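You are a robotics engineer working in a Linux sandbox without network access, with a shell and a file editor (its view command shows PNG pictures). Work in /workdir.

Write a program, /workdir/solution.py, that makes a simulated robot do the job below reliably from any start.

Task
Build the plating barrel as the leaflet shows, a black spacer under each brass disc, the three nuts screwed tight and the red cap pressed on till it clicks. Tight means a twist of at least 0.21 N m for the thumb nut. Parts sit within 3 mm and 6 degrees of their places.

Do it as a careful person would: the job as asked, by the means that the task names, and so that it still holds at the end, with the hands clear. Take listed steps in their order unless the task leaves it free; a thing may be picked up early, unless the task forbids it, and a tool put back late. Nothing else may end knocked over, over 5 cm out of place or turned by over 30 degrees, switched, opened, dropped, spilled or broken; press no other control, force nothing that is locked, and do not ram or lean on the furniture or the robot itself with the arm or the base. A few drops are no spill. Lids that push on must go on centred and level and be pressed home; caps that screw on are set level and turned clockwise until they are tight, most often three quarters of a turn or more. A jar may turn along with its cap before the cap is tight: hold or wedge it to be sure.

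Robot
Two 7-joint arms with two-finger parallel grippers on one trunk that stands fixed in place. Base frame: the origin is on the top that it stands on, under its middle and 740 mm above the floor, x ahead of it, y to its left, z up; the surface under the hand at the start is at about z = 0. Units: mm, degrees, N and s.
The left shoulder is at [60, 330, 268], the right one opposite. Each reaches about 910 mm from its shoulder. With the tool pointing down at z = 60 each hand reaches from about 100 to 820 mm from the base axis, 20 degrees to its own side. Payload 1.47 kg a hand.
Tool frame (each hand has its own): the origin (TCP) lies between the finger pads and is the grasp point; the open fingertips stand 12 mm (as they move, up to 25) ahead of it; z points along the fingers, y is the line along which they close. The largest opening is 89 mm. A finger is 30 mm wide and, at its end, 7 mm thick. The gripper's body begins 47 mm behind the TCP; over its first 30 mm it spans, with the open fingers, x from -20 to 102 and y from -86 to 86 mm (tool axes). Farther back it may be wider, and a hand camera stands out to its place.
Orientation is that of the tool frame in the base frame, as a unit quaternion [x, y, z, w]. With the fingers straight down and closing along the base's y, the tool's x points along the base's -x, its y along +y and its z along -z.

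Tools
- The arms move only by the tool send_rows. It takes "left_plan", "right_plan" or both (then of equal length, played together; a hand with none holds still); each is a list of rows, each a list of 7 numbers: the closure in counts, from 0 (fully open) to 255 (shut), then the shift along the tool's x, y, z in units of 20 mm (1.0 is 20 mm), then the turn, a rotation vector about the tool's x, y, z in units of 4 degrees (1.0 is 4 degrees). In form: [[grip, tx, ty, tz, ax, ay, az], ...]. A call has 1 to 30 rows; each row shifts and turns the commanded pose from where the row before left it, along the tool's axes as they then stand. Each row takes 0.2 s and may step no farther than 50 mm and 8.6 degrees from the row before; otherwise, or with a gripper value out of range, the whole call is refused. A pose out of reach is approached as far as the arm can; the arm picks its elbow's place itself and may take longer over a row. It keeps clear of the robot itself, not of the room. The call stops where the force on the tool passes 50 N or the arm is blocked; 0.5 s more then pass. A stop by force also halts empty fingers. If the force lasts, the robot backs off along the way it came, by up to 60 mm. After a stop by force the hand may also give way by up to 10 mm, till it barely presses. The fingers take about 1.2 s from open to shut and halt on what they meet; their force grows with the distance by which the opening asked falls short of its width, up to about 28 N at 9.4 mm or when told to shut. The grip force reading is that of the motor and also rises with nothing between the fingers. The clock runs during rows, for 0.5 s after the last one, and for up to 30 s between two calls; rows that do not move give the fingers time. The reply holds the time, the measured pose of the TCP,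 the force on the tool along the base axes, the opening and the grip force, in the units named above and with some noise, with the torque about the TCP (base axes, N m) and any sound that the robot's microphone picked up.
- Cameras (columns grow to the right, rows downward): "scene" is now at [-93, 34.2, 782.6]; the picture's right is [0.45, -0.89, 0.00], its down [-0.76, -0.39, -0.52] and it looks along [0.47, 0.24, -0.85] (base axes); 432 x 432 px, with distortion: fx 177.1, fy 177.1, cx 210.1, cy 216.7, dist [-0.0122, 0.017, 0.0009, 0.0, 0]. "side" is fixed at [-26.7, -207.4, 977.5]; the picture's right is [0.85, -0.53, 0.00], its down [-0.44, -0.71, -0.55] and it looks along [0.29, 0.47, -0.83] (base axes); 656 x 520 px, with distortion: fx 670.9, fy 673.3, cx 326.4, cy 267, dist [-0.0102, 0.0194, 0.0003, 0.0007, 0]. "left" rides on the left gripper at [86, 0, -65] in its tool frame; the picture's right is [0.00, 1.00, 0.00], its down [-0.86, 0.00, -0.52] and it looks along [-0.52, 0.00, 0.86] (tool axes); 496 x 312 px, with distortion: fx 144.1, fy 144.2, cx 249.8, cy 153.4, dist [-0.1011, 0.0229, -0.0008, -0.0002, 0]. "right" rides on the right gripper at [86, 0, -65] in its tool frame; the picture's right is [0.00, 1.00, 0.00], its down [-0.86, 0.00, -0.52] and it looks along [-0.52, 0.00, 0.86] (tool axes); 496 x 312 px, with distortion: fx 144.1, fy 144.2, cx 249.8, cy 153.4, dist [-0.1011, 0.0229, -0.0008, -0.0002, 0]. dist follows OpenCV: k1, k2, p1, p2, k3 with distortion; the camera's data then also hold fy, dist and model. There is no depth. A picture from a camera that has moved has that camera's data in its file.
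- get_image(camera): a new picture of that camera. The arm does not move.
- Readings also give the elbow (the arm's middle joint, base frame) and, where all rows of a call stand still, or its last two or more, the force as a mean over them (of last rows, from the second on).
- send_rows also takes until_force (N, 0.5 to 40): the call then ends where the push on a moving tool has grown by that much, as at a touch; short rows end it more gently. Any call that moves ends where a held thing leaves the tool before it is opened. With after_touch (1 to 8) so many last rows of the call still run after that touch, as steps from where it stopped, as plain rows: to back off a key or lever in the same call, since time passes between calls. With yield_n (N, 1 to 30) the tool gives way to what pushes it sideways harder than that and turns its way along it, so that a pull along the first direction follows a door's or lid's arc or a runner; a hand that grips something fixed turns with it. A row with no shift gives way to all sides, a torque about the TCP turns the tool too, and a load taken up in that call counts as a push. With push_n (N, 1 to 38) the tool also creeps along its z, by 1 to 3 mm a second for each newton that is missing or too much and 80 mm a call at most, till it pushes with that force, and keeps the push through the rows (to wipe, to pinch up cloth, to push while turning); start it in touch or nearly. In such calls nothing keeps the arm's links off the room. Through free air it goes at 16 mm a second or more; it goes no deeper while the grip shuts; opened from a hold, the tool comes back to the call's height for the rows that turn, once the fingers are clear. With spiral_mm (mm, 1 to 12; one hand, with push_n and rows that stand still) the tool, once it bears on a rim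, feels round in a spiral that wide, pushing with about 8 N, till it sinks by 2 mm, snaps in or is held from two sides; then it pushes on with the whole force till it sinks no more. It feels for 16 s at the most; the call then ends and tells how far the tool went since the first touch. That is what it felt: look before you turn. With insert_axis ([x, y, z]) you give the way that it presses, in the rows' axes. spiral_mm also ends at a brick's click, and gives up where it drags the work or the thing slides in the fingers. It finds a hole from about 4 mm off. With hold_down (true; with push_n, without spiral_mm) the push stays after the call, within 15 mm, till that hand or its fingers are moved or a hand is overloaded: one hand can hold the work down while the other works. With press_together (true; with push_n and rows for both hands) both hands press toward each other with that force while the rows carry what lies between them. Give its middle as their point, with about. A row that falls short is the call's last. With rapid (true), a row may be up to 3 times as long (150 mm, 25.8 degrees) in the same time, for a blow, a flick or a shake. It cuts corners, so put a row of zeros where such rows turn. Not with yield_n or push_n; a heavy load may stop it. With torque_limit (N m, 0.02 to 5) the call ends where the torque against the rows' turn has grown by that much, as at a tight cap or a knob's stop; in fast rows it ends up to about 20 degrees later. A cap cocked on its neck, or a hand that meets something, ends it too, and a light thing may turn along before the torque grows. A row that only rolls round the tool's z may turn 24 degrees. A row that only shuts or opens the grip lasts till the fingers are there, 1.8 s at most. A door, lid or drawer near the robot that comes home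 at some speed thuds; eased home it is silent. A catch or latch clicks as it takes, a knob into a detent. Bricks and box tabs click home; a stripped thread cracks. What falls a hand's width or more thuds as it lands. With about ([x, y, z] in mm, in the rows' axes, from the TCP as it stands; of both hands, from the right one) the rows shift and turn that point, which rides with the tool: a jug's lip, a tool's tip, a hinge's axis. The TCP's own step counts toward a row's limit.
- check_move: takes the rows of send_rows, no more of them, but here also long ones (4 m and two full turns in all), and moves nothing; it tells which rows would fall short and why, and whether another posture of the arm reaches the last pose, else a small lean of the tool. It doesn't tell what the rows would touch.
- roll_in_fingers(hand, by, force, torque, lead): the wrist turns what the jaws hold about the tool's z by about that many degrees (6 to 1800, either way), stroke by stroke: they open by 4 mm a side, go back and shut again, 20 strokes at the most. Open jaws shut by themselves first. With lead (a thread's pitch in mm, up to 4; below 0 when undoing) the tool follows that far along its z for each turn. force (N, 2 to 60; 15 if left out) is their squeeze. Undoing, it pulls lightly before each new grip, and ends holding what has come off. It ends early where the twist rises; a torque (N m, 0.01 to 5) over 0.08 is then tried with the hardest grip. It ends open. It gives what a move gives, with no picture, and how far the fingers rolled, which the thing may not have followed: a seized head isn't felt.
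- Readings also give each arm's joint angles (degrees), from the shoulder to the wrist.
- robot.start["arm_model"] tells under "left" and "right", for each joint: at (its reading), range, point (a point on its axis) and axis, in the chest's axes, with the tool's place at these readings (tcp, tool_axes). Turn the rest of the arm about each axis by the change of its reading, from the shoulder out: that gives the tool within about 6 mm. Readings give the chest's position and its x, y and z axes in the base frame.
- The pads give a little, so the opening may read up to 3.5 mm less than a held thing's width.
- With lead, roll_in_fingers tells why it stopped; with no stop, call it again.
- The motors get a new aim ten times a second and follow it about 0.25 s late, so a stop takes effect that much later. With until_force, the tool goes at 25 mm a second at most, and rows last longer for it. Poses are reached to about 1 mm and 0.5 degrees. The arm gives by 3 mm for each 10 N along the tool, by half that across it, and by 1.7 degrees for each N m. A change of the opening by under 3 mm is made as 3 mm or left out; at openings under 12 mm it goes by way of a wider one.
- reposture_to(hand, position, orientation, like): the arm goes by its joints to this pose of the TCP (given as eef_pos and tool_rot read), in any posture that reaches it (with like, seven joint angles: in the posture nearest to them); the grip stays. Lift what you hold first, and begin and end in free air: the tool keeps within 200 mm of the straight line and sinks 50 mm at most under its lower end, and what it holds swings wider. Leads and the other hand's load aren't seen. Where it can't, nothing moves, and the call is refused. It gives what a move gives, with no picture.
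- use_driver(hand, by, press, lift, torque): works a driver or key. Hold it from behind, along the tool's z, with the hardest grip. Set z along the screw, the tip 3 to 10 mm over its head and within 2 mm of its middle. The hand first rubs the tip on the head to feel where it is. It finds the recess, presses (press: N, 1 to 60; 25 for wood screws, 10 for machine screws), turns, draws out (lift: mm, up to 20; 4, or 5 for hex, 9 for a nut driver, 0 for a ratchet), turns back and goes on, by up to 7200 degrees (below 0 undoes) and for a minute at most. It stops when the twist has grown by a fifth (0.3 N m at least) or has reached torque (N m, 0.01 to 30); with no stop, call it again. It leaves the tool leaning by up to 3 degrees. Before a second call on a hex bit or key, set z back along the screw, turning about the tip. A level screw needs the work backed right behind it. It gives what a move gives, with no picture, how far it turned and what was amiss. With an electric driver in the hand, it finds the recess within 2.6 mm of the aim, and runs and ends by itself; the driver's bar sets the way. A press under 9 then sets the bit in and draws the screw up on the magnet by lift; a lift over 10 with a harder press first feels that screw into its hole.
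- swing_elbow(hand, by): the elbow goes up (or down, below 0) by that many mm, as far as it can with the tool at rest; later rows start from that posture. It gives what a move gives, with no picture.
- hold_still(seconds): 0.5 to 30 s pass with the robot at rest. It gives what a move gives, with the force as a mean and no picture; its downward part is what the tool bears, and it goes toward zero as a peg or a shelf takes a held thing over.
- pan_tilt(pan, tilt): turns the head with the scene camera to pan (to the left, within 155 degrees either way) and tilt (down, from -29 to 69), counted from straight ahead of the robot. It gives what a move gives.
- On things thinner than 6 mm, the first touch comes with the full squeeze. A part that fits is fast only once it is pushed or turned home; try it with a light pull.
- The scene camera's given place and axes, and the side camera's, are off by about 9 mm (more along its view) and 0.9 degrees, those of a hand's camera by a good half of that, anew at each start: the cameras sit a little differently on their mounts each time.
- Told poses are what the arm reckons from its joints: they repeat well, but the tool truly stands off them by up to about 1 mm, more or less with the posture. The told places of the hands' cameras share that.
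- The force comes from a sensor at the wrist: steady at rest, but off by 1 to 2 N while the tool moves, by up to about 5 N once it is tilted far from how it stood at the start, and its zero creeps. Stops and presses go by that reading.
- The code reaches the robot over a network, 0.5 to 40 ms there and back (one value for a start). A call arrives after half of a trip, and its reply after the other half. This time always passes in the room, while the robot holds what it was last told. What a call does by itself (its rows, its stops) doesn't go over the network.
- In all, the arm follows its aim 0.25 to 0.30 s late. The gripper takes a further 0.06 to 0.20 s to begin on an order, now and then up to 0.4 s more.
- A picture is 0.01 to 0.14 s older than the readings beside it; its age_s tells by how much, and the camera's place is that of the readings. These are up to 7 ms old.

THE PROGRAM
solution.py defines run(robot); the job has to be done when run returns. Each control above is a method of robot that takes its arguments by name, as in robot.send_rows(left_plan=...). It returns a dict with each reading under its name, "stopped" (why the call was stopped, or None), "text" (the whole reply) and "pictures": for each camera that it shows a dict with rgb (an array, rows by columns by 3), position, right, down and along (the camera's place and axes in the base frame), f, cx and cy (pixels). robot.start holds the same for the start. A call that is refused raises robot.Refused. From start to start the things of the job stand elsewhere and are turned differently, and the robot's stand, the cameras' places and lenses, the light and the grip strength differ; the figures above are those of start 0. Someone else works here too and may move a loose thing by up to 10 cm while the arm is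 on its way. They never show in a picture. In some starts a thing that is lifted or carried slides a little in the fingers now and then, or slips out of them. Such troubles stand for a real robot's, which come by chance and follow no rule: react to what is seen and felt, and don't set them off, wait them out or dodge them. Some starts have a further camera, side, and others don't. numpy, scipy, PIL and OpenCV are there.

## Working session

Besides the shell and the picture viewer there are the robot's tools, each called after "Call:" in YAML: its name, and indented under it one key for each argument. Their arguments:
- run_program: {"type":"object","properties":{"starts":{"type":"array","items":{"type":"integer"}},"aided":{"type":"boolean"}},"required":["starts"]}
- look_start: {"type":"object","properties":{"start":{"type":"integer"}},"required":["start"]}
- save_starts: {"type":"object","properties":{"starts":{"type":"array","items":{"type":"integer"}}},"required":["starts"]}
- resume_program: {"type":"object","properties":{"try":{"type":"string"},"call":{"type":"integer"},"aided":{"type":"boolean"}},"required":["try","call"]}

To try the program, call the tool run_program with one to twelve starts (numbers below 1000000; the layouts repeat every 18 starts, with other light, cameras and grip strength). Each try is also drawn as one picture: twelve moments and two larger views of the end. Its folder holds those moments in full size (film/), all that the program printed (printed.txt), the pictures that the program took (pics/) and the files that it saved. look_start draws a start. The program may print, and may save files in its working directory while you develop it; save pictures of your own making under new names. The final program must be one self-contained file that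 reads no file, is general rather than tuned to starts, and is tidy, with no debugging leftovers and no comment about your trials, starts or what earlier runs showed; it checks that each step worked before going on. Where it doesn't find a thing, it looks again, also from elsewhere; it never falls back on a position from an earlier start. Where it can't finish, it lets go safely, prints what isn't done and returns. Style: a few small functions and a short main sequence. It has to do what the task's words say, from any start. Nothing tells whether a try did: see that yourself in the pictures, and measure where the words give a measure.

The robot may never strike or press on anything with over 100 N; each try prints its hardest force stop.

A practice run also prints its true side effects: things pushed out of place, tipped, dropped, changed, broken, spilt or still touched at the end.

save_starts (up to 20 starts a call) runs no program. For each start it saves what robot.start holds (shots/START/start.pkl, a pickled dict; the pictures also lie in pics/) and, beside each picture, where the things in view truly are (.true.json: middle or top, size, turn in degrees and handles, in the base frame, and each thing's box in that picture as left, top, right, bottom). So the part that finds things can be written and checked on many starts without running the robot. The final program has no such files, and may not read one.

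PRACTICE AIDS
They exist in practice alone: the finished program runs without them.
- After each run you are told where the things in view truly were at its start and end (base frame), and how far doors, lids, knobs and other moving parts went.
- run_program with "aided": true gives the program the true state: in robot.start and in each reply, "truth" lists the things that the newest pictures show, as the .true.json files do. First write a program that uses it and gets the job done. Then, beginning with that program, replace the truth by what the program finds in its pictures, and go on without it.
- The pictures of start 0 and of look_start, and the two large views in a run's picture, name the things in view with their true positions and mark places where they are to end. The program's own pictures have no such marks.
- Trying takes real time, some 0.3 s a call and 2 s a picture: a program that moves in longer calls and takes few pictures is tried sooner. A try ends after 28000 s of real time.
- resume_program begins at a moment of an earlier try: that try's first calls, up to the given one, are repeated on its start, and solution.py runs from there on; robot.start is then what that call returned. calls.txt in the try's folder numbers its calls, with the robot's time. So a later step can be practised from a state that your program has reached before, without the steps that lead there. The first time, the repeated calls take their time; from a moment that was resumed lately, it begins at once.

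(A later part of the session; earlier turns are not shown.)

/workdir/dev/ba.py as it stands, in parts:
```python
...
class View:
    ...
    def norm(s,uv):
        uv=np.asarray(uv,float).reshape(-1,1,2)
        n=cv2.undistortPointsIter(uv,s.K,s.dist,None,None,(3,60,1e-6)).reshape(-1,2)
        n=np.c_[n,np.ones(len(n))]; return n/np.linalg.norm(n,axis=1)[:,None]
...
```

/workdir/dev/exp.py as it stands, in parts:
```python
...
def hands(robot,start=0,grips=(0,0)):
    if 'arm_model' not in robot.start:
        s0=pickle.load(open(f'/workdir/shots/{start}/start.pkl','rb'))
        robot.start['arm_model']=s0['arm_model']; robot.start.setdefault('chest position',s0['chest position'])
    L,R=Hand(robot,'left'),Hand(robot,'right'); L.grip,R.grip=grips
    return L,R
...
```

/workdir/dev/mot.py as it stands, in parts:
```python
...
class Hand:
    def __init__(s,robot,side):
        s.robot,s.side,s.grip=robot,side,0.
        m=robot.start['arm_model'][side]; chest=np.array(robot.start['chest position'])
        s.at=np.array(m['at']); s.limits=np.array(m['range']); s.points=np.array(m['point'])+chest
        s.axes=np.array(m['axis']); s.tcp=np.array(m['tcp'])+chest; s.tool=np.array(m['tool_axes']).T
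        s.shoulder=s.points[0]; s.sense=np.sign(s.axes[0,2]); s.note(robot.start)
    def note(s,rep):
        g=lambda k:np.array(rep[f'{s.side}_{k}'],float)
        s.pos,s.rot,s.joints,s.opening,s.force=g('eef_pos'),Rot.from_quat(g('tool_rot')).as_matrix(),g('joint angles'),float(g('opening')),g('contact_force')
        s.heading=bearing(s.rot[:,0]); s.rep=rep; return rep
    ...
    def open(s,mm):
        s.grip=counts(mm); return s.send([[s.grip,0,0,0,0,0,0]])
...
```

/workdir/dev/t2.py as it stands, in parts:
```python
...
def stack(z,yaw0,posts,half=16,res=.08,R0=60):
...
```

View /workdir/view/a.png

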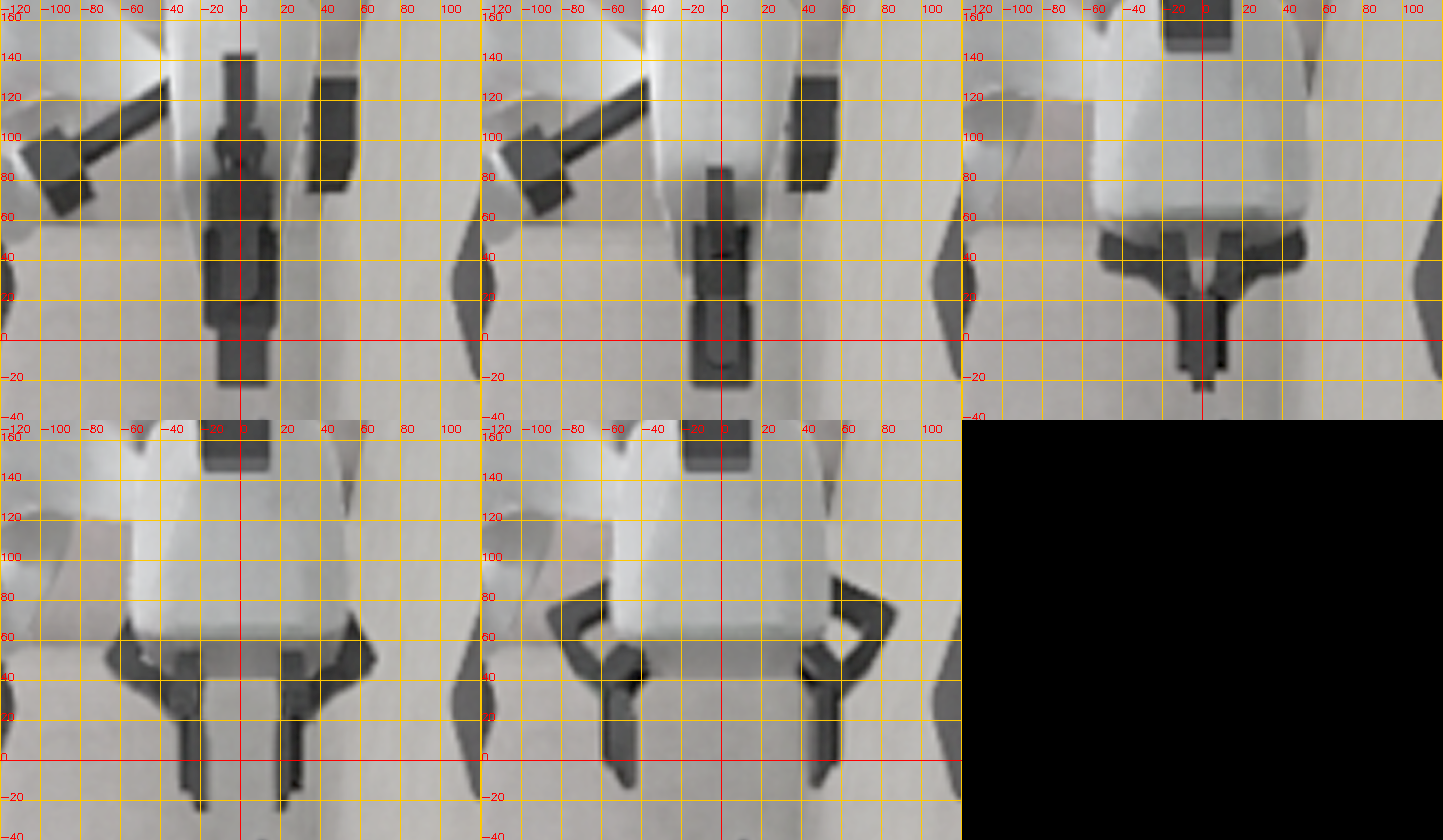

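```bash
cd /workdir; for r in 005_start14 006_start10 007_start13; do echo == $r; cut -c1-210 runs/$r/printed.txt | head -90; done
```

```text
== 005_start14
to [350, 330, 300] -90 e 0.0 [  0.  -37.5  -0.  137.9   0.   79.6  90. ] 
    -> [349.8 330.  300.2] [ -2.1 -37.6   1.5 138.    0.9  79.6  88.9] None 6.4 6.6 []
to [350, 0, 300] -180 e 0.0 [ 48.7  -7.7  -0.  113.5   0.   74.2  48.7] 
    -> [350.3   0.7 299.6] [ 46.3  -7.9   2.2 113.8   0.1  74.   48.7] None 2.6 3.9 []
to [250, 600, 300] -200 e 0.0 [-54.9 -29.2  -0.  132.4   0.   76.8 -74.9] 
    -> [250.1 600.3 299.9] [-54.9 -29.3   0.1 132.5  -0.1  76.6 -74.7] None 4.0 5.4 []
to [250, 600, 300] 20 e 0.0 [-54.9 -29.2  -0.  132.4   0.   76.8 145.1] 
    -> [250.2 600.3 299.5] [-55.2 -29.2   0.2 132.5   0.2  76.7 145. ] None 5.1 6.8 []
to [350, 330, 300] -270 e 0.0 [ -0.  -37.5  -0.  137.9   0.   79.6 -90. ] 
    -> [350.1 329.8 299.6] [  1.7 -37.5  -1.2 137.9  -0.8  79.6 -88.8] None 5.6 7.1 []
to [194.32999999999998, 464.33, 220] 0 e 0.0 [-45.  -62.8  -0.  162.6   0.   80.2 135. ] 
    -> [194.5 464.2 219.7] [-45.2 -62.9   0.1 162.7   0.2  80.2 135. ] None 5.2 7.1 []
       190 -45 40 every row is in reach
to [194.32999999999998, 464.33, 220] 0 e 0.0 [-45.  -62.8  -0.  162.6   0.   80.2 135. ] 
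    -> [194.7 464.2 219.9] [-45.2 -62.8   0.1 162.6   0.2  80.2 135. ] None 0.9 0.9 []
       190 -45 -40 every row is in reach
to [194.32999999999998, 464.33, 220] -45 e 0.0 [-45.  -62.8  -0.  162.6   0.   80.2  90. ] 
    -> [194.7 464.2 219.7] [-45.3 -62.7   0.3 162.6   0.3  80.2  89.5] None 1.8 2.1 []
       190 -90 40 every row is in reach
to [194.32999999999998, 464.33, 220] -45 e 0.0 [-45.  -62.8  -0.  162.6   0.   80.2  90. ] 
    -> [194.7 464.2 219.7] [-45.4 -62.7   0.3 162.6   0.3  80.2  89.7] None 0.8 1.0 []
       190 -90 -40 every row is in reach
to [194.32999999999998, 464.33, 220] -90 e 0.0 [-45.  -62.8  -0.  162.6   0.   80.2  45. ] 
    -> [195.  464.  220.4] [-44.2 -62.7  -0.4 162.4  -0.4  80.3  45.7] None 1.8 2.1 []
       190 -135 40 every row is in reach
to [194.32999999999998, 464.33, 220] -90 e 0.0 [-45.  -62.8  -0.  162.6   0.   80.2  45. ] 
    -> [194.9 464.1 220.3] [-44.2 -62.7  -0.4 162.5  -0.4  80.3  45.8] None 0.9 0.9 []
       190 -135 -40 every row is in reach
to [194.32999999999998, 464.33, 220] -135 e 0.0 [-45.  -62.8  -0.  162.6   0.   80.2   0. ] 
    -> [195.  464.  220.2] [-44.4 -62.8  -0.1 162.5  -0.3  80.2   0.6] None 1.8 2.3 []
       190 -180 40 every row is in reach
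to [194.32999999999998, 464.33, 220] -135 e 0.0 [-45.  -62.8  -0.  162.6   0.   80.2   0. ] 
    -> [195.  464.  220.2] [-44.4 -62.8  -0.1 162.5  -0.3  80.2   0.7] None 1.0 0.9 []
       190 -180 -40 every row is in reach
to [194.32999999999998, 464.33, 220] -180 e 0.0 [-45.  -62.8  -0.  162.6   0.   80.2 -45. ] 
    -> [195.  464.1 220.1] [-44.9 -62.9   0.3 162.6   0.   80.2 -44.6] None 1.7 2.2 []
       190 -225 40 every row is in reach
to [194.32999999999998, 464.33, 220] -180 e 0.0 [-45.  -62.8  -0.  162.6   0.   80.2 -45. ] 
    -> [195.1 464.1 220.1] [-44.9 -62.8   0.3 162.6   0.1  80.2 -44.5] None 1.0 1.0 []
       190 -225 -40 every row is in reach
to [194.32999999999998, 464.33, 220] -225 e 0.0 [-45.  -62.8  -0.  162.6   0.   80.2 -90. ] 
    -> [194.9 464.3 220. ] [-43.  -62.8  -1.3 162.6  -1.3  80.2 -88.3] None 1.7 2.0 []
       190 -270 40 every row is in reach
to [194.32999999999998, 464.33, 220] -225 e 0.0 [-45.  -62.8  -0.  162.6   0.   80.2 -90. ] 
    -> [194.9 464.2 219.9] [-43.  -62.8  -1.3 162.6  -1.3  80.2 -88.2] None 1.1 1.1 []
       190 -270 -40 every row is in reach
to [194.32999999999998, 464.33, 220] -270 e 0.0 [ -45.   -62.8   -0.   162.6    0.    80.2 -135. ] 
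    -> [194.9 464.2 219.8] [ -41.4  -62.9   -2.5  162.7   -2.4   80.2 -132.2] None 1.7 2.1 []
       190 -315 40 every row is in reach
to [194.32999999999998, 464.33, 220] -270 e 0.0 [ -45.   -62.8   -0.   162.6    0.    80.2 -135. ] 
    -> [194.9 464.3 219.8] [ -41.4  -62.9   -2.5  162.7   -2.4   80.2 -132.1] None 0.9 1.0 []
       190 -315 -40 every row is in reach
to [173.12, 443.12, 220] 0 e 0.0 [-45.  -72.   -0.  165.2   0.   86.8 135. ] 
    -> [173.2 443.3 219.8] [-46.5 -71.9   1.  165.2   1.   86.7 133.7] None 6.1 6.9 []
       160 -45 40 left hand would fall short: row 7, 8, 9, 10 (row 7: joint 4, 7 at its end (1 is at the shoulder); short by 9.0 mm and 0.0 degrees; another posture of the arm reaches the last pose)
to [173.12, 443.12, 220] 0 e 0.0 [-45.  -72.   -0.  165.2   0.   86.8 135. ] 
    -> [173.2 443.4 219.8] [-46.5 -71.9   1.1 165.2   1.   86.6 133.7] None 0.9 1.0 []
       160 -45 -40 left hand would fall short: row 7, 8, 9, 10 (row 7: joint 4, 7 at its end (1 is at the shoulder); short by 9.0 mm and 0.0 degrees; another posture of the arm reaches the last pose)
to [173.12, 443.12, 220] -45 e 0.0 [-45.  -72.   -0.  165.2   0.   86.8  90. ] 
    -> [174.2 443.2 219.6] [-45.6 -71.7   0.7 165.2   0.5  86.5  89.4] None 1.7 2.1 []
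       160 -90 40 left hand would fall short: row 8, 9, 10 (row 8: joint 2, 4 at its end (1 is at the shoulder); short by 7.0 mm and 0.0 degrees; no clear posture reaches the last pose from here; it does with t
to [173.12, 443.12, 220] -45 e 0.0 [-45.  -72.   -0.  165.2   0.   86.8  90. ] 
    -> [174.2 443.2 219.5] [-45.7 -71.8   0.7 165.2   0.6  86.5  89.6] None 0.9 0.9 []
       160 -90 -40 left hand would fall short: row 8, 9, 10 (row 8: joint 2, 4 at its end (1 is at the shoulder); short by 7.0 mm and 0.0 degrees; no clear posture reaches the last pose from here; it does with 
to [173.12, 443.12, 220] -90 e 0.0 [-45.  -72.   -0.  165.2   0.   86.8  45. ] 
    -> [174.2 443.2 219.4] [-44.2 -71.8  -0.3 165.2  -0.4  86.5  45.8] None 1.7 2.0 []
       160 -135 40 left hand would fall short: row 8, 9, 10 (row 8: joint 2, 4 at its end (1 is at the shoulder); short by 7.0 mm and 0.0 degrees; another posture of the arm reaches the last pose)
to [173.12, 443.12, 220] -90 e 0.0 [-45.  -72.   -0.  165.2   0.   86.8  45. ] 
    -> [173.3 443.4 219.5] [-44.2 -72.   -0.5 165.3  -0.5  86.6  45.7] None 1.0 1.0 []
       160 -135 -40 left hand would fall short: row 8, 9, 10 (row 8: joint 2, 4 at its end (1 is at the shoulder); short by 7.0 mm and 0.0 degrees; another posture of the arm reaches the last pose)
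to [173.12, 443.12, 220] -135 e 0.0 [-45.  -72.   -0.  165.2   0.   86.8   0. ] 
    -> [173.2 443.7 220.1] [-43.9 -72.   -0.7 165.2  -0.8  86.7   0.9] None 1.7 2.2 []
       160 -180 40 left hand would fall short: row 8, 9, 10 (row 8: joint 2, 4 at its end (1 is at the shoulder); short by 7.0 mm and 0.0 degrees; another posture of the arm reaches the last pose)
to [173.12, 443.12, 220] -135 e 0.0 [-45.  -72.   -0.  165.2   0.   86.8   0. ] 
    -> [173.1 443.7 220. ] [-43.9 -71.9  -0.7 165.2  -0.7  86.7   1. ] None 1.0 0.9 []
       160 -180 -40 left hand would fall short: row 8, 9, 10 (row 8: joint 2, 4 at its end (1 is at the shoulder); short by 7.0 mm and 0.0 degrees; another posture of the arm reaches the last pose)
to [173.12, 443.12, 220] -180 e 0.0 [-45.  -72.   -0.  165.2   0.   86.8 -45. ] 
    -> [173.1 442.8 219.9] [-46.  -72.    0.9 165.2   0.7  86.8 -45.7] None 1.8 2.1 []
       160 -225 40 left hand would fall short: row 8, 9, 10 (row 8: joint 2, 4 at its end (1 is at the shoulder); short by 7.0 mm and 0.0 degrees; another posture of the arm reaches the last pose)
to [173.12, 443.12, 220] -180 e 0.0 [-45.  -72.   -0.  165.2   0.   86.8 -45. ] 
    -> [173.1 442.9 220. ] [-44.5 -72.   -0.1 165.2  -0.3  86.8 -44.3] None 0.9 1.1 []
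       160 -225 -40 left hand would fall short: row 8, 9, 10 (row 8: joint 2, 4 at its end (1 is at the shoulder); short by 7.0 mm and 0.0 degrees; another posture of the arm reaches the last pose)
to [173.12, 443.12, 220] -225 e 0.0 [-45.  -72.   -0.  165.2   0.   86.8 -90. ] 
    -> [173.4 442.9 219.8] [-44.5 -71.9   0.  165.2  -0.2  86.7 -89.3] None 1.8 2.2 []
       160 -270 40 left hand would fall short: row 8, 9, 10 (row 8: joint 2, 4 at its end (1 is at the shoulder); short by 7.0 mm and 0.0 degrees; no clear posture reaches the last pose from here; it does with 
to [173.12, 443.12, 220] -225 e 0.0 [-45.  -72.   -0.  165.2   0.   86.8 -90. ] 
    -> [173.4 442.9 219.7] [-44.4 -71.9   0.  165.2  -0.2  86.7 -89.3] None 0.8 0.9 []
       160 -270 -40 left hand would fall short: row 8, 9, 10 (row 8: joint 2, 4 at its end (1 is at the shoulder); short by 7.0 mm and 0.0 degrees; no clear posture reaches the last pose from here; it does with
to [173.12, 443.12, 220] -270 e 0.0 [ -45.   -72.    -0.   165.2    0.    86.8 -135. ] 
    -> [173.5 443.1 219.6] [ -41.3  -72.    -2.3  165.2   -2.3   86.7 -132.1] None 1.7 2.0 []
== 006_start10
           t=4.9 [ 350.2 -449.7  300. ] h=-90.0 F=[ 0.   0.  -0.1] T=[-0.01, 0.01, 0.0] op=88.8 gf=0.1 st=None 
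[-23.  -32.5   0.6 134.7   0.1  77.8  67.4]
           t=11.6 [340.3 380.3 260.3] h=90.1 F=[-0.2  0.2  0.1] T=[-0.02, -0.03, 0.0] op=25.6 gf=0.1 st=None 
[-11.4 -38.8   1.  145.2   0.7  73.4  79.2]
flip 1
           t=16.3 [340.1 380.2 260. ] h=106.9 F=[0.  0.6 0. ] T=[-0.07, 0.01, 0.0] op=25.6 gf=0.1 st=None 
[ 51.1 -13.7 -51.8 120.3 168.4 -68.6 -68.7]
refused [176. 397. 200.] 107 1 [  0.8 -39.  -17.  154.  168.2 -64.2 -80.4] it found no way there; nothing moved
refused [176. 397. 200.] -73 1 [  0.8 -39.  -17.  154.  168.2 -64.2  99.6] it found no way there; nothing moved
           t=20.6 [159.  245.2 200.2] h=-0.2 F=[-0.1  0.   0.1] T=[0.01, -0.01, -0.01] op=25.6 gf=0.1 st=None 
0 [  72.8  -40.1  -17.3  154.6  167.7  -64.8 -115.4] every row is in reach
refused [159. 245. 200.] 45 1 [ 71.6 -39.9 -16.7 154.6 168.2 -64.6 -71.3] it found no way there; nothing moved
           t=23.1 [158.6 245.2 199.7] h=90.1 F=[ 0.1  0.  -0.2] T=[0.0, 0.01, 0.0] op=25.6 gf=0.1 st=None 
90 [ 71.  -39.6 -16.6 154.5 168.5 -64.6 -26.7] every row is in reach
refused [159. 245. 200.] 135 1 [ 71.6 -39.9 -16.7 154.6 168.2 -64.6  18.7] it found no way there; nothing moved
           t=25.6 [158.9 245.1 200.1] h=180.0 F=[ 0.1 -0.2  0. ] T=[0.03, 0.01, -0.01] op=25.6 gf=0.1 st=None 
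180 [ 69.1 -39.4 -15.5 154.4 169.2 -64.4  61.8] every row is in reach
refused [159. 245. 200.] -135 1 [ 71.6 -39.9 -16.7 154.6 168.2 -64.6 108.7] it found no way there; nothing moved
           t=28.2 [158.9 245.2 199.6] h=-90.0 F=[-0.2  0.  -0.1] T=[0.01, -0.02, 0.0] op=25.6 gf=0.0 st=None 
-90 [ 66.9 -39.  -14.3 154.5 170.1 -64.1 150. ] every row is in reach
refused [159. 245. 200.] -45 1 [  71.6  -39.9  -16.7  154.6  168.2  -64.6 -161.3] it found no way there; nothing moved
           t=33.2 [339.7 380.2 260.1] h=106.8 F=[-0.2  0.2  0.2] T=[-0.03, -0.04, 0.0] op=25.6 gf=0.1 st=None 
           t=38.0 [339.8 380.  260.2] h=107.0 F=[0.  0.  0.6] T=[0.01, -0.01, 0.0] op=25.6 gf=0.1 st=None 
flip -1
           t=43.3 [340.2 380.2 260.1] h=107.2 F=[-0.1  0.   0. ] T=[0.0, -0.01, 0.0] op=25.6 gf=0.0 st=None 
[ -66.3  -12.    48.1  120.  -170.2  -68.4  -95.2]
           t=44.7 [175.9 396.7 199.9] h=107.0 F=[ 0.  -0.1  0.5] T=[0.02, 0.0, 0.01] op=25.6 gf=0.1 st=None 
[ -64.8  -39.9   19.1  154.2 -166.7  -64.8 -128.7] left hand would fall short: row 5 (row 5: the arm would meet the robot's body; short by 19.0 mm and 0.0 degrees; no clear posture reaches the last pose from he
           t=45.7 [175.7 396.9 130.1] h=107.0 F=[-0.2  0.1 -0.1] T=[-0.03, -0.04, 0.01] op=25.6 gf=0.1 st=None 
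[ -65.4  -32.9   22.7  162.  -164.1  -50.  -129.5]
           t=46.9 [176.  396.8 250.2] h=107.0 F=[-0.2  0.3 -0.1] T=[-0.04, -0.02, 0.0] op=25.6 gf=0.0 st=None 
[ -63.1  -41.9   16.1  147.2 -168.7  -73.4 -127.1]
refused [176. 397. 200.] -73 -1 [ -60.9  -39.    17.   154.  -168.2  -64.2   54.3] it found no way there; nothing moved
refused [159. 245. 200.] 0 -1 [   9.6  -39.9   16.7  154.6 -168.2  -64.6 -162.5] it found no way there; nothing moved
refused [159. 245. 200.] 45 -1 [   9.6  -39.9   16.7  154.6 -168.2  -64.6 -117.5] it found no way there; nothing moved
refused [159. 245. 200.] 90 -1 [   9.6  -39.9   16.7  154.6 -168.2  -64.6  -72.5] it found no way there; nothing moved
refused [159. 245. 200.] 135 -1 [   9.6  -39.9   16.7  154.6 -168.2  -64.6  -27.5] it found no way there; nothing moved
refused [159. 245. 200.] 180 -1 [   9.6  -39.9   16.7  154.6 -168.2  -64.6   17.5] it found no way there; nothing moved
refused [159. 245. 200.] -135 -1 [   9.6  -39.9   16.7  154.6 -168.2  -64.6   62.5] it found no way there; nothing moved
refused [159. 245. 200.] -90 -1 [   9.6  -39.9   16.7  154.6 -168.2  -64.6  107.5] it found no way there; nothing moved
refused [159. 245. 200.] -45 -1 [   9.6  -39.9   16.7  154.6 -168.2  -64.6  152.5] it found no way there; nothing moved
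           t=59.2 [340.1 379.8 259.8] h=107.0 F=[-0.3  0.   0.1] T=[0.01, -0.04, 0.01] op=25.6 gf=0.1 st=None 
           t=64.8 [340.4 379.7 260.2] h=107.0 F=[ 0.3 -0.1  0.4] T=[0.03, 0.04, 0.0] op=25.6 gf=0.0 st=None 
== 007_start13
0 90 14 [-45.4 -60.    0.5 164.9   0.3  74.9  89.8] ['180B', '134J', '133B', '128B', '124B', '124B']
0 90 50 [-45.4 -60.    0.5 164.9   0.3  74.9  89.8] ['180B', '147B', '143B', '136B', '140B', '134B']
0 77 14 [-45.1 -59.8   0.2 164.9   0.1  74.9  77. ] ['180B', '134J', '131B', '128B', '124B', '124B']
0 103 14 [-44.7 -59.9  -0.2 164.9  -0.2  74.9 103.3] ['180B', '134J', '132B', '128B', '124B', '120B']
0 45 14 [-44.  -59.8  -0.7 164.8  -0.7  75.   45.9] ['180B', '134J', '120J', '116B', '116B', '108B']
0 20 14 [-44.6 -59.8   0.  164.8  -0.3  74.9  20.4] ['180B', '137J', '128B', '124B', '124B', '92B']
0 135 14 [-45.1 -59.9   0.1 164.9   0.   74.9 135. ] ['187B', '146J', '129J', '124B', '124B', '104B']
jump None [ -45.   -59.8   -0.   164.8    0.    75.  -174. ] [ -32.4  -60.7  -10.6  164.6   -9.5   75.8 -170.4]
0 180 14 [ -32.4  -60.7  -10.6  164.6   -9.5   75.8 -170.4] ['182B', '179B', '178B', '180B', '180B', '148B']
0 -135 14 [ -42.8  -59.9   -1.6  164.9   -1.7   75.  -133.3] ['176B', '133J', '119B', '124B', '124B', '111B']
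0 -90 14 [-45.1 -59.8   0.3 164.9   0.1  75.  -89.7] ['176B', '134J', '132B', '128B', '124B', '124B']
0 -90 50 [-45.1 -59.8   0.3 164.7   0.1  75.1 -89.8] ['176B', '146B', '142B', '136B', '140B', '132B']
0 -77 14 [-46.3 -59.8   1.2 164.7   1.   75.1 -78. ] ['176B', '134J', '132B', '128B', '120B', '119B']
0 -103 14 [ -45.   -59.8    0.2  164.8    0.    75.1 -102.9] ['180B', '134J', '131B', '128B', '124B', '124B']
0 -45 14 [-46.8 -59.7   1.5 164.8   1.4  75.1 -46.4] ['176B', '133J', '118J', '119B', '116B', '103B']
1 90 14 [ -8.1 -24.8 -26.4 143.3 167.3 -59.8 -70.9] ['139B', '132B', '132B', '128B', '132B', '132B']
1 90 50 [ -8.  -24.8 -26.4 143.3 167.3 -59.8 -70.8] ['153B', '146B', '142B', '132B', '144B', '140B']
1 77 14 [ -9.4 -24.5 -25.5 143.3 167.8 -59.6 -84.6] ['137B', '131B', '131B', '127B', '131B', '132B']
1 103 14 [ -8.4 -24.6 -26.2 143.3 167.4 -59.7 -58.2] ['139B', '132B', '132B', '128B', '131B', '130B']
1 45 14 [  -6.2  -25.3  -27.7  143.3  166.5  -60.  -114.6] ['118B', '114B', '112B', '120B', '120B', '104B']
1 20 14 [  -6.8  -25.2  -27.3  143.4  166.7  -59.9 -140.3] ['131B', '120B', '127B', '135B', '132B', '96B']
1 135 14 [ -9.5 -24.4 -25.7 143.2 167.9 -59.7 -26.8] ['130B', '120B', '118B', '120B', '120B', '112B']
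1 180 14 [-10.2 -24.2 -25.3 143.1 168.2 -59.6  17.5] ['180B', '172B', '168B', '176B', '184B', '148B']
1 -135 14 [-11.1 -24.1 -24.8 143.1 168.6 -59.5  62. ] ['134B', '119B', '119B', '124B', '124B', '112B']
1 -90 14 [-12.7 -23.7 -23.7 143.  169.2 -59.4 106.2] ['139B', '132B', '132B', '128B', '132B', '132B']
1 -90 50 [-12.7 -23.7 -23.7 143.  169.2 -59.4 106.2] ['153B', '146B', '142B', '132B', '144B', '142B']
1 -77 14 [-11.9 -23.9 -24.2 143.1 169.  -59.4 119.4] ['139B', '132B', '132B', '128B', '128B', '130B']
1 -103 14 [-10.8 -24.2 -24.9 143.1 168.5 -59.6  94. ] ['136B', '131B', '130B', '124B', '131B', '132B']
1 -45 14 [-12.4 -23.8 -23.9 143.1 169.1 -59.4 150.9] ['123B', '115B', '114B', '120B', '120B', '104B']
-1 90 14 [ -75.7  -23.3   22.1  143.  -169.7  -59.2 -105.8] ['178B', '132B', '132B', '127B', '120B', '119B']
-1 90 50 [ -75.7  -23.4   22.3  142.9 -169.6  -59.4 -105.3] ['177B', '147B', '143B', '139B', '136B', '128B']
-1 77 14 [ -75.7  -23.4   22.3  142.9 -169.7  -59.4 -118.4] ['176B', '131B', '131B', '127B', '119B', '115B']
-1 103 14 [ -79.6  -24.3   24.9  143.2 -168.2  -59.5  -94.7] ['179B', '132B', '132B', '128B', '123B', '124B']
-1 45 14 [ -81.2  -24.4   26.2  143.1 -167.7  -59.8 -153.3] ['176B', '119B', '116B', '123B', '120B', '98B']
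-1 20 14 [ -75.6  -23.3   22.4  143.  -169.8  -59.3 -175.3] ['219J', '126B', '126B', '128B', '127B', '89B']
-1 135 14 [ -77.1  -23.9   23.3  143.2 -169.2  -59.3  -61.1] ['179B', '120B', '123B', '128B', '124B', '115B']
-1 180 14 [ -77.7  -24.    24.   143.2 -169.   -59.3  -16.2] ['219J', '176B', '175B', '171B', '175B', '132B']
-1 -135 14 [ -78.2  -24.    24.3  143.1 -168.9  -59.5   28.7] ['219J', '119B', '119B', '156B', '152B', '116B']
-1 -90 14 [ -79.9  -24.3   25.6  143.1 -168.2  -59.6   72.6] ['176B', '132B', '132B', '131B', '124B', '118B']
-1 -90 50 [ -79.9  -24.3   25.6  143.1 -168.2  -59.6   72.5] ['176B', '146B', '142B', '136B', '136B', '128B']
-1 -77 14 [ -79.7  -24.    25.5  143.  -168.4  -59.6   85.7] ['180B', '136B', '134B', '131B', '124B', '124B']
-1 -103 14 [ -78.6  -24.    24.7  143.  -168.8  -59.6   60.2] ['176B', '131B', '131B', '131B', '124B', '120B']
-1 -45 14 [ -80.   -24.2   25.6  143.  -168.2  -59.7  117.6] ['176B', '115B', '116B', '116B', '116B', '116B']
```

```bash
cd /workdir; mkdir -p src; cat > src/10_head.py <<'E'
import cv2
import numpy as np
from scipy.ndimage import map_coordinates
from scipy.optimize import least_squares
from scipy.spatial.transform import Rotation

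UP = np.array([0.0, 0.0, 1.0])
TRAVEL = 290


class Trouble(Exception):
    """A step did not work out."""


def wrap(angle, period=360):
    return (angle + period / 2) % period - period / 2


def unit(angle):
    angle = np.radians(angle)
    return np.stack([np.cos(angle), np.sin(angle), 0 * angle], -1)


def bearing(vector):
    return np.degrees(np.arctan2(vector[..., 1], vector[..., 0]))


def flat(vector):
    return np.hypot(vector[..., 0], vector[..., 1])


def at_height(point, z):
    return np.array([point[0], point[1], z], float)


def turn(vector):
    return Rotation.from_rotvec(vector, degrees=True).as_matrix()


def pointing(heading, lean=0):
    """Tool axes with the fingers down, the camera toward `heading` and the wrist leaning that way."""
    return np.array([unit(heading), unit(heading - 90), -UP]).T @ turn([0, -lean, 0])
E
cat > src/20_arm.py <<'E'
class Arm:
    """One arm: its latest readings, its kinematics and its plain moves."""

    def __init__(self, robot, side):
        model, chest = robot.start["arm_model"][side], np.array(robot.start["chest position"])
        self.robot, self.side, self.grip = robot, side, 0.0
        self.zero, self.limits, self.axes = (np.array(model[key], float) for key in ("at", "range", "axis"))
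        self.pivots, self.tcp = model["point"] + chest, model["tcp"] + chest
        self.tool, self.shoulder = np.array(model["tool_axes"]).T, self.pivots[0]
        self.outward = np.sign(self.shoulder[1])
        self.mount = np.zeros(6)
        self.note(robot.start)

    def note(self, reply):
        self.pos, quat, self.joints, self.opening, self.force, self.torque = (
            np.array(reply[f"{self.side}_{key}"], float)
            for key in ("eef_pos", "tool_rot", "joint angles", "opening", "contact_force", "torque"))
        self.rot = Rotation.from_quat(quat).as_matrix()
        return reply

    def forward(self, joints):
        rot, shift = np.eye(3), np.zeros(3)
        for pivot, step in zip(self.pivots, turn(self.axes * (joints - self.zero)[:, None])):
            rot, shift = rot @ step, shift + rot @ (pivot - step @ pivot)
        return rot @ self.tcp + shift, rot @ self.tool

    def posture(self, pos, rot):
        """Elbow-up joint angles for a tool pose, or None."""
        wrist = pos - 247 * rot[:, 2] - self.shoulder
        upper, fore, span = 297.7, 351.2, np.hypot(flat(wrist) - 76, wrist[2])
        if not 130 < span < 645:
            return None
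        rise = np.arctan2(wrist[2], flat(wrist) - 76) + np.arccos((upper**2 + span**2 - fore**2) / (2 * upper * span))
        lift = 79.8 - np.degrees(rise)
        bend = 202.9 - np.degrees(np.arccos((upper**2 + fore**2 - span**2) / (2 * upper * fore)))
        roll = wrap(bearing(rot[:, 0]) - bearing(wrist))
        low, high = self.limits[:, 0] + 1.5, self.limits[:, 1] - 1.5
        seed = np.clip([-bearing(wrist), lift, 0, bend, 0, 180 - bend - lift, roll], low + 1, high - 1)

        def miss(joints):
            there, axes = self.forward(joints)
            return np.r_[there - pos, 200 * (axes - rot).ravel(), 0.01 * joints[2]]

        found = least_squares(miss, seed, bounds=(low, high), max_nfev=30, xtol=1e-4)
        return found.x if np.linalg.norm(found.fun[:12]) < 1 else None

    def fly(self, pos, rot):
        """Go through free air by the joints, in legs that keep near the straight line; False if it can't."""
        goal = self.posture(pos, rot)
        if goal is None:
            return False
        middle, axes = self.forward((self.joints + goal) / 2)
        via = (self.pos + pos) / 2
        if np.linalg.norm(middle - via) > 70:
            out = via - self.shoulder
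            via = via + unit(bearing(out)) * max(0, 230 - flat(out))
            if self.fly(via, pointing(bearing(via - self.shoulder) + np.clip(self.joints[6] + goal[6], -320, 320) / 2)):
                return self.fly(pos, rot)
        try:
            reply = self.note(self.robot.reposture_to(
                hand=self.side, position=pos.tolist(), like=goal.tolist(),
                orientation=Rotation.from_matrix(rot).as_quat().tolist()))
        except self.robot.Refused:
            return False
        return not reply["stopped"]

    def rows(self, pos, rot=None, step=45):
        """Rows of at most `step` mm along the straight line to a pose."""
        spin = np.zeros(3) if rot is None else Rotation.from_matrix(self.rot.T @ rot).as_rotvec(degrees=True)
        way = self.rot.T @ (pos - self.pos)
        count = int(np.clip(np.ceil(max(np.linalg.norm(way) / step, np.linalg.norm(spin) / 8)), 1, 30))
        return [[self.grip, *(way @ turn(spin * i / count) / count / 20).tolist(), *(spin / count / 4).tolist()]
                for i in range(count)]

    def send(self, rows, **options):
        return self.note(self.robot.send_rows(**{f"{self.side}_plan": rows}, **options))

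    def slide(self, pos, rot=None, step=45, **options):
        return self.send(self.rows(pos, rot, step), **options)

    def can_slide(self, pos):
        return "fall short" not in self.robot.check_move(**{f"{self.side}_plan": self.rows(pos, step=15)})["text"]

    def fingers(self, opening):
        """Open to so many mm; 0 squeezes as hard as the gripper can."""
        self.grip = float(np.clip((88.8 - opening) / 0.35, 0, 255)) if opening else 255.0
        self.send([[self.grip, 0, 0, 0, 0, 0, 0]])

    def rise(self, z=TRAVEL):
        if self.pos[2] < z - 5:
            self.slide(at_height(self.pos, z))

    def park(self):
        self.rise()
        angle = 75 * self.outward
        return self.fly(at_height(self.shoulder + 400 * unit(angle), TRAVEL), pointing(angle + np.clip(self.joints[6], -160, 160)))
E
cat > solution.py <<'E'
import sys,time
for f in ('10_head','20_arm'): exec(open(f'/workdir/src/{f}.py').read())
np.set_printoptions(suppress=True,precision=1,linewidth=170)
def run(robot):
    L,R=Arm(robot,'left'),Arm(robot,'right')
    T=robot.start['truth']; T=T['things'] if isinstance(T,dict) else T
    w=np.array([t['centre'] for t in T if 'wheel' in t['name']][0],float)
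    def shot(a,tag,pos,h):
        t=time.process_time(); ok=a.fly(np.array(pos,float),pointing(h)); t=time.process_time()-t
        if ok: rep=robot.get_image(camera=a.side)
        print(a.side,tag,np.array(pos),round(float(h)),ok,a.joints,rep['time'] if ok else '',round(t,2))
    print('park',R.park())
    for a in (L,R):
        o=a.outward
        S=[(45,330,0),(0,320,0),(-45,380,0),(-50,520,130),(-40,260,130),(40,260,130)] if a is L else [(0,320,0),(45,380,0),(35,420,130),(50,260,130)]
        for b,r,rel in S:
            shot(a,'survey',at_height(a.shoulder+r*unit(b),TRAVEL),b+rel)
        b=bearing(w-a.shoulder); d=flat(w-a.shoulder)
        for rel,z,back in ((135,190,40),(45,190,40),(0,250,86),(-45,190,40),(-135,190,40)):
            p=at_height(w-back*unit(b+rel),z); v=p-a.shoulder; r=flat(v)
            p=p+unit(bearing(v))*(np.clip(r,180,660)-r)
            shot(a,'wheel',p,b+rel)
        print('park',a.park())
E
```

```text
(no output)
```

Call:
run_program:
  starts: [0,12]
  aided: true

```text
start 0: the program crashed; ended at 0 s after 0 calls; force stops 0; side effects: none; picture: runs/018_start0/film.png
truly, at the start (base frame, mm): barrel gear wheel middle [300.0, 238.0, 65.0], turned -91.0 degrees; punched panel middle [197.0, 415.0, 53.0], turned -77.0 degrees; punched panel middle [230.0, 423.0, 53.0], turned -77.0 degrees; punched panel middle [263.0, 431.0, 53.0], turned -77.0 degrees; punched panel middle [296.0, 438.0, 53.0], turned -77.0 degrees; punched panel middle [329.0, 446.0, 53.0], turned -77.0 degrees; punched panel middle [363.0, 454.0, 53.0], turned -77.0 degrees; contact rod middle [350.0, 55.0, 74.0], turned -90.0 degrees; spacer middle [432.0, 322.0, 8.0], turned -93.0 degrees; contact disc middle [429.0,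 268.0, 4.0], turned -123.0 degrees; spacer middle [447.0, 171.0, 8.0], turned 116.0 degrees; contact disc middle [288.0, -1.0, 22.0], turned -90.0 degrees; spacer middle [170.0, 223.0, 8.0], turned -7.0 degrees; contact disc middle [288.0, -57.0, 22.0], turned -90.0 degrees; end plate middle [237.0, 614.0, 12.0], turned 161.0 degrees; bearing bush middle [161.0, 284.0, 11.0], turned -16.0 degrees
truly, at the end (base frame, mm): barrel gear wheel middle [300.0, 238.0, 65.0], turned -91.0 degrees; punched panel middle [197.0, 415.0, 53.0], turned -77.0 degrees; punched panel middle [230.0, 423.0, 53.0], turned -77.0 degrees; punched panel middle [263.0, 431.0, 53.0], turned -77.0 degrees; punched panel middle [296.0, 438.0, 53.0], turned -77.0 degrees; punched panel middle [329.0, 446.0, 53.0], turned -77.0 degrees; punched panel middle [363.0, 454.0, 53.0], turned -77.0 degrees; contact rod middle [350.0, 55.0, 74.0], turned -90.0 degrees; spacer middle [432.0, 322.0, 8.0], turned -93.0 degrees; contact disc middle [429.0, 268.0, 4.0], turned -123.0 degrees; spacer middle [447.0, 171.0, 8.0], turned 116.0 degrees; contact disc middle [288.0, -1.0, 22.0], turned -90.0 degrees; spacer middle [170.0, 223.0, 8.0], turned -7.0 degrees; contact disc middle [288.0, -57.0, 22.0], turned -90.0 degrees; end plate middle [237.0, 614.0, 12.0], turned 161.0 degrees; bearing bush middle [161.0, 284.0, 11.0], turned -16.0 degrees
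s
    J = jac(x)
    self._update_jac()
    ~~~~~~~~~~~~~~~~^^
    self.J = self.jac_wrapped(xp_copy(self.x), f0=self.f)
             ~~~~~~~~~~~~~~~~^^^^^^^^^^^^^^^^^^^^^^^^^^^^
    J, dct = approx_derivative(
             ~~~~~~~~~~~~~~~~~^
        self.fun,
        ^^^^^^^^^
    ...<2 lines>...
        **self.finite_diff_options,
        ^^^^^^^^^^^^^^^^^^^^^^^^^^^
    )
    ^
    J, _nfev = _dense_difference(fun_wrapped, x0, f0, h,
               ~~~~~~~~~~~~~~~~~^^^^^^^^^^^^^^^^^^^^^^^^
                             use_one_sided, method,
                             ^^^^^^^^^^^^^^^^^^^^^^
                             mf)
                             ^^^
    df = [f_eval - f0 for f_eval in f_evals]
                                    ^^^^^^^
    f = np.atleast_1d(self.fun(x, *self.args, **self.kwargs))
                      ~~~~~~~~^^^^^^^^^^^^^^^^^^^^^^^^^^^^^^
    return np.atleast_1d(self.fun(x))
                         ~~~~~~~~^^^
    return self.f(x, *self.args, **self.kwargs)
           ~~~~~~^^^^^^^^^^^^^^^^^^^^^^^^^^^^^^
  File "<string>", line 41, in miss
  File "<string>", line 22, in forward
RecursionError: maximum recursion depth exceeded

start 12: the program crashed; ended at 0 s after 0 calls; force stops 0; side effects: none; picture: runs/018_start12/film.png
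truly, at the start (base frame, mm): barrel gear wheel middle [33.0, 153.0, 65.0], turned 94.0 degrees; punched panel middle [208.0, 257.0, 53.0], turned -55.0 degrees; punched panel middle [236.0, 277.0, 53.0], turned -55.0 degrees; punched panel middle [264.0, 296.0, 53.0], turned -55.0 degrees; punched panel middle [292.0, 315.0, 53.0], turned -55.0 degrees; punched panel middle [320.0, 334.0, 53.0], turned -55.0 degrees; punched panel middle [348.0, 354.0, 53.0], turned -55.0 degrees; contact rod middle [317.0, -26.0, 74.0], turned -90.0 degrees; spacer middle [270.0, 112.0, 8.0], turned 15.0 degrees; contact disc middle [369.0, 147.0, 4.0], turned -25.0 degrees; spacer middle [276.0, 67.0, 8.0], turned 115.0 degrees; contact disc middle [120.0, 8.0, 4.0], turned -173.0 degrees; spacer middle [242.0, 186.0, 8.0], turned 35.0 degrees; contact disc middle [391.0, 82.0, 4.0], turned -71.0 degrees; end plate middle [311.0, 514.0, 12.0], turned -11.0 degrees; bearing bush middle [543.0, -149.0, 11.0], turned -104.0 degrees
truly, at the end (base frame, mm): barrel gear wheel middle [33.0, 153.0, 65.0], turned 94.0 degrees; punched panel middle [208.0, 257.0, 53.0], turned -55.0 degrees; punched panel middle [236.0, 277.0, 53.0], turned -55.0 degrees; punched panel middle [264.0, 296.0, 53.0], turned -55.0 degrees; punched panel middle [292.0, 315.0, 53.0], turned -55.0 degrees; punched panel middle [320.0, 334.0, 53.0], turned -55.0 degrees; punched panel middle [348.0, 354.0, 53.0], turned -55.0 degrees; contact rod middle [317.0, -26.0, 74.0], turned -90.0 degrees; spacer middle [270.0, 112.0, 8.0], turned 15.0 degrees; contact disc middle [369.0, 147.0, 4.0], turned -25.0 degrees; spacer middle [276.0, 67.0, 8.0], turned 115.0 degrees; contact disc middle [120.0, 8.0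, 4.0], turned -173.0 degrees; spacer middle [242.0, 186.0, 8.0], turned 35.0 degrees; contact disc middle [391.0, 82.0, 4.0], turned -71.0 degrees; end plate middle [311.0, 514.0, 12.0], turned -11.0 degrees; bearing bush middle [543.0, -149.0, 11.0], turned -104.0 degrees
s
    J = jac(x)
    self._update_jac()
    ~~~~~~~~~~~~~~~~^^
    self.J = self.jac_wrapped(xp_copy(self.x), f0=self.f)
             ~~~~~~~~~~~~~~~~^^^^^^^^^^^^^^^^^^^^^^^^^^^^
    J, dct = approx_derivative(
             ~~~~~~~~~~~~~~~~~^
        self.fun,
        ^^^^^^^^^
    ...<2 lines>...
        **self.finite_diff_options,
        ^^^^^^^^^^^^^^^^^^^^^^^^^^^
    )
    ^
    J, _nfev = _dense_difference(fun_wrapped, x0, f0, h,
               ~~~~~~~~~~~~~~~~~^^^^^^^^^^^^^^^^^^^^^^^^
                             use_one_sided, method,
                             ^^^^^^^^^^^^^^^^^^^^^^
                             mf)
                             ^^^
    df = [f_eval - f0 for f_eval in f_evals]
                                    ^^^^^^^
    f = np.atleast_1d(self.fun(x, *self.args, **self.kwargs))
                      ~~~~~~~~^^^^^^^^^^^^^^^^^^^^^^^^^^^^^^
    return np.atleast_1d(self.fun(x))
                         ~~~~~~~~^^^
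    return self.f(x, *self.args, **self.kwargs)
           ~~~~~~^^^^^^^^^^^^^^^^^^^^^^^^^^^^^^
  File "<string>", line 41, in miss
  File "<string>", line 22, in forward
RecursionError: maximum recursion depth exceeded
```

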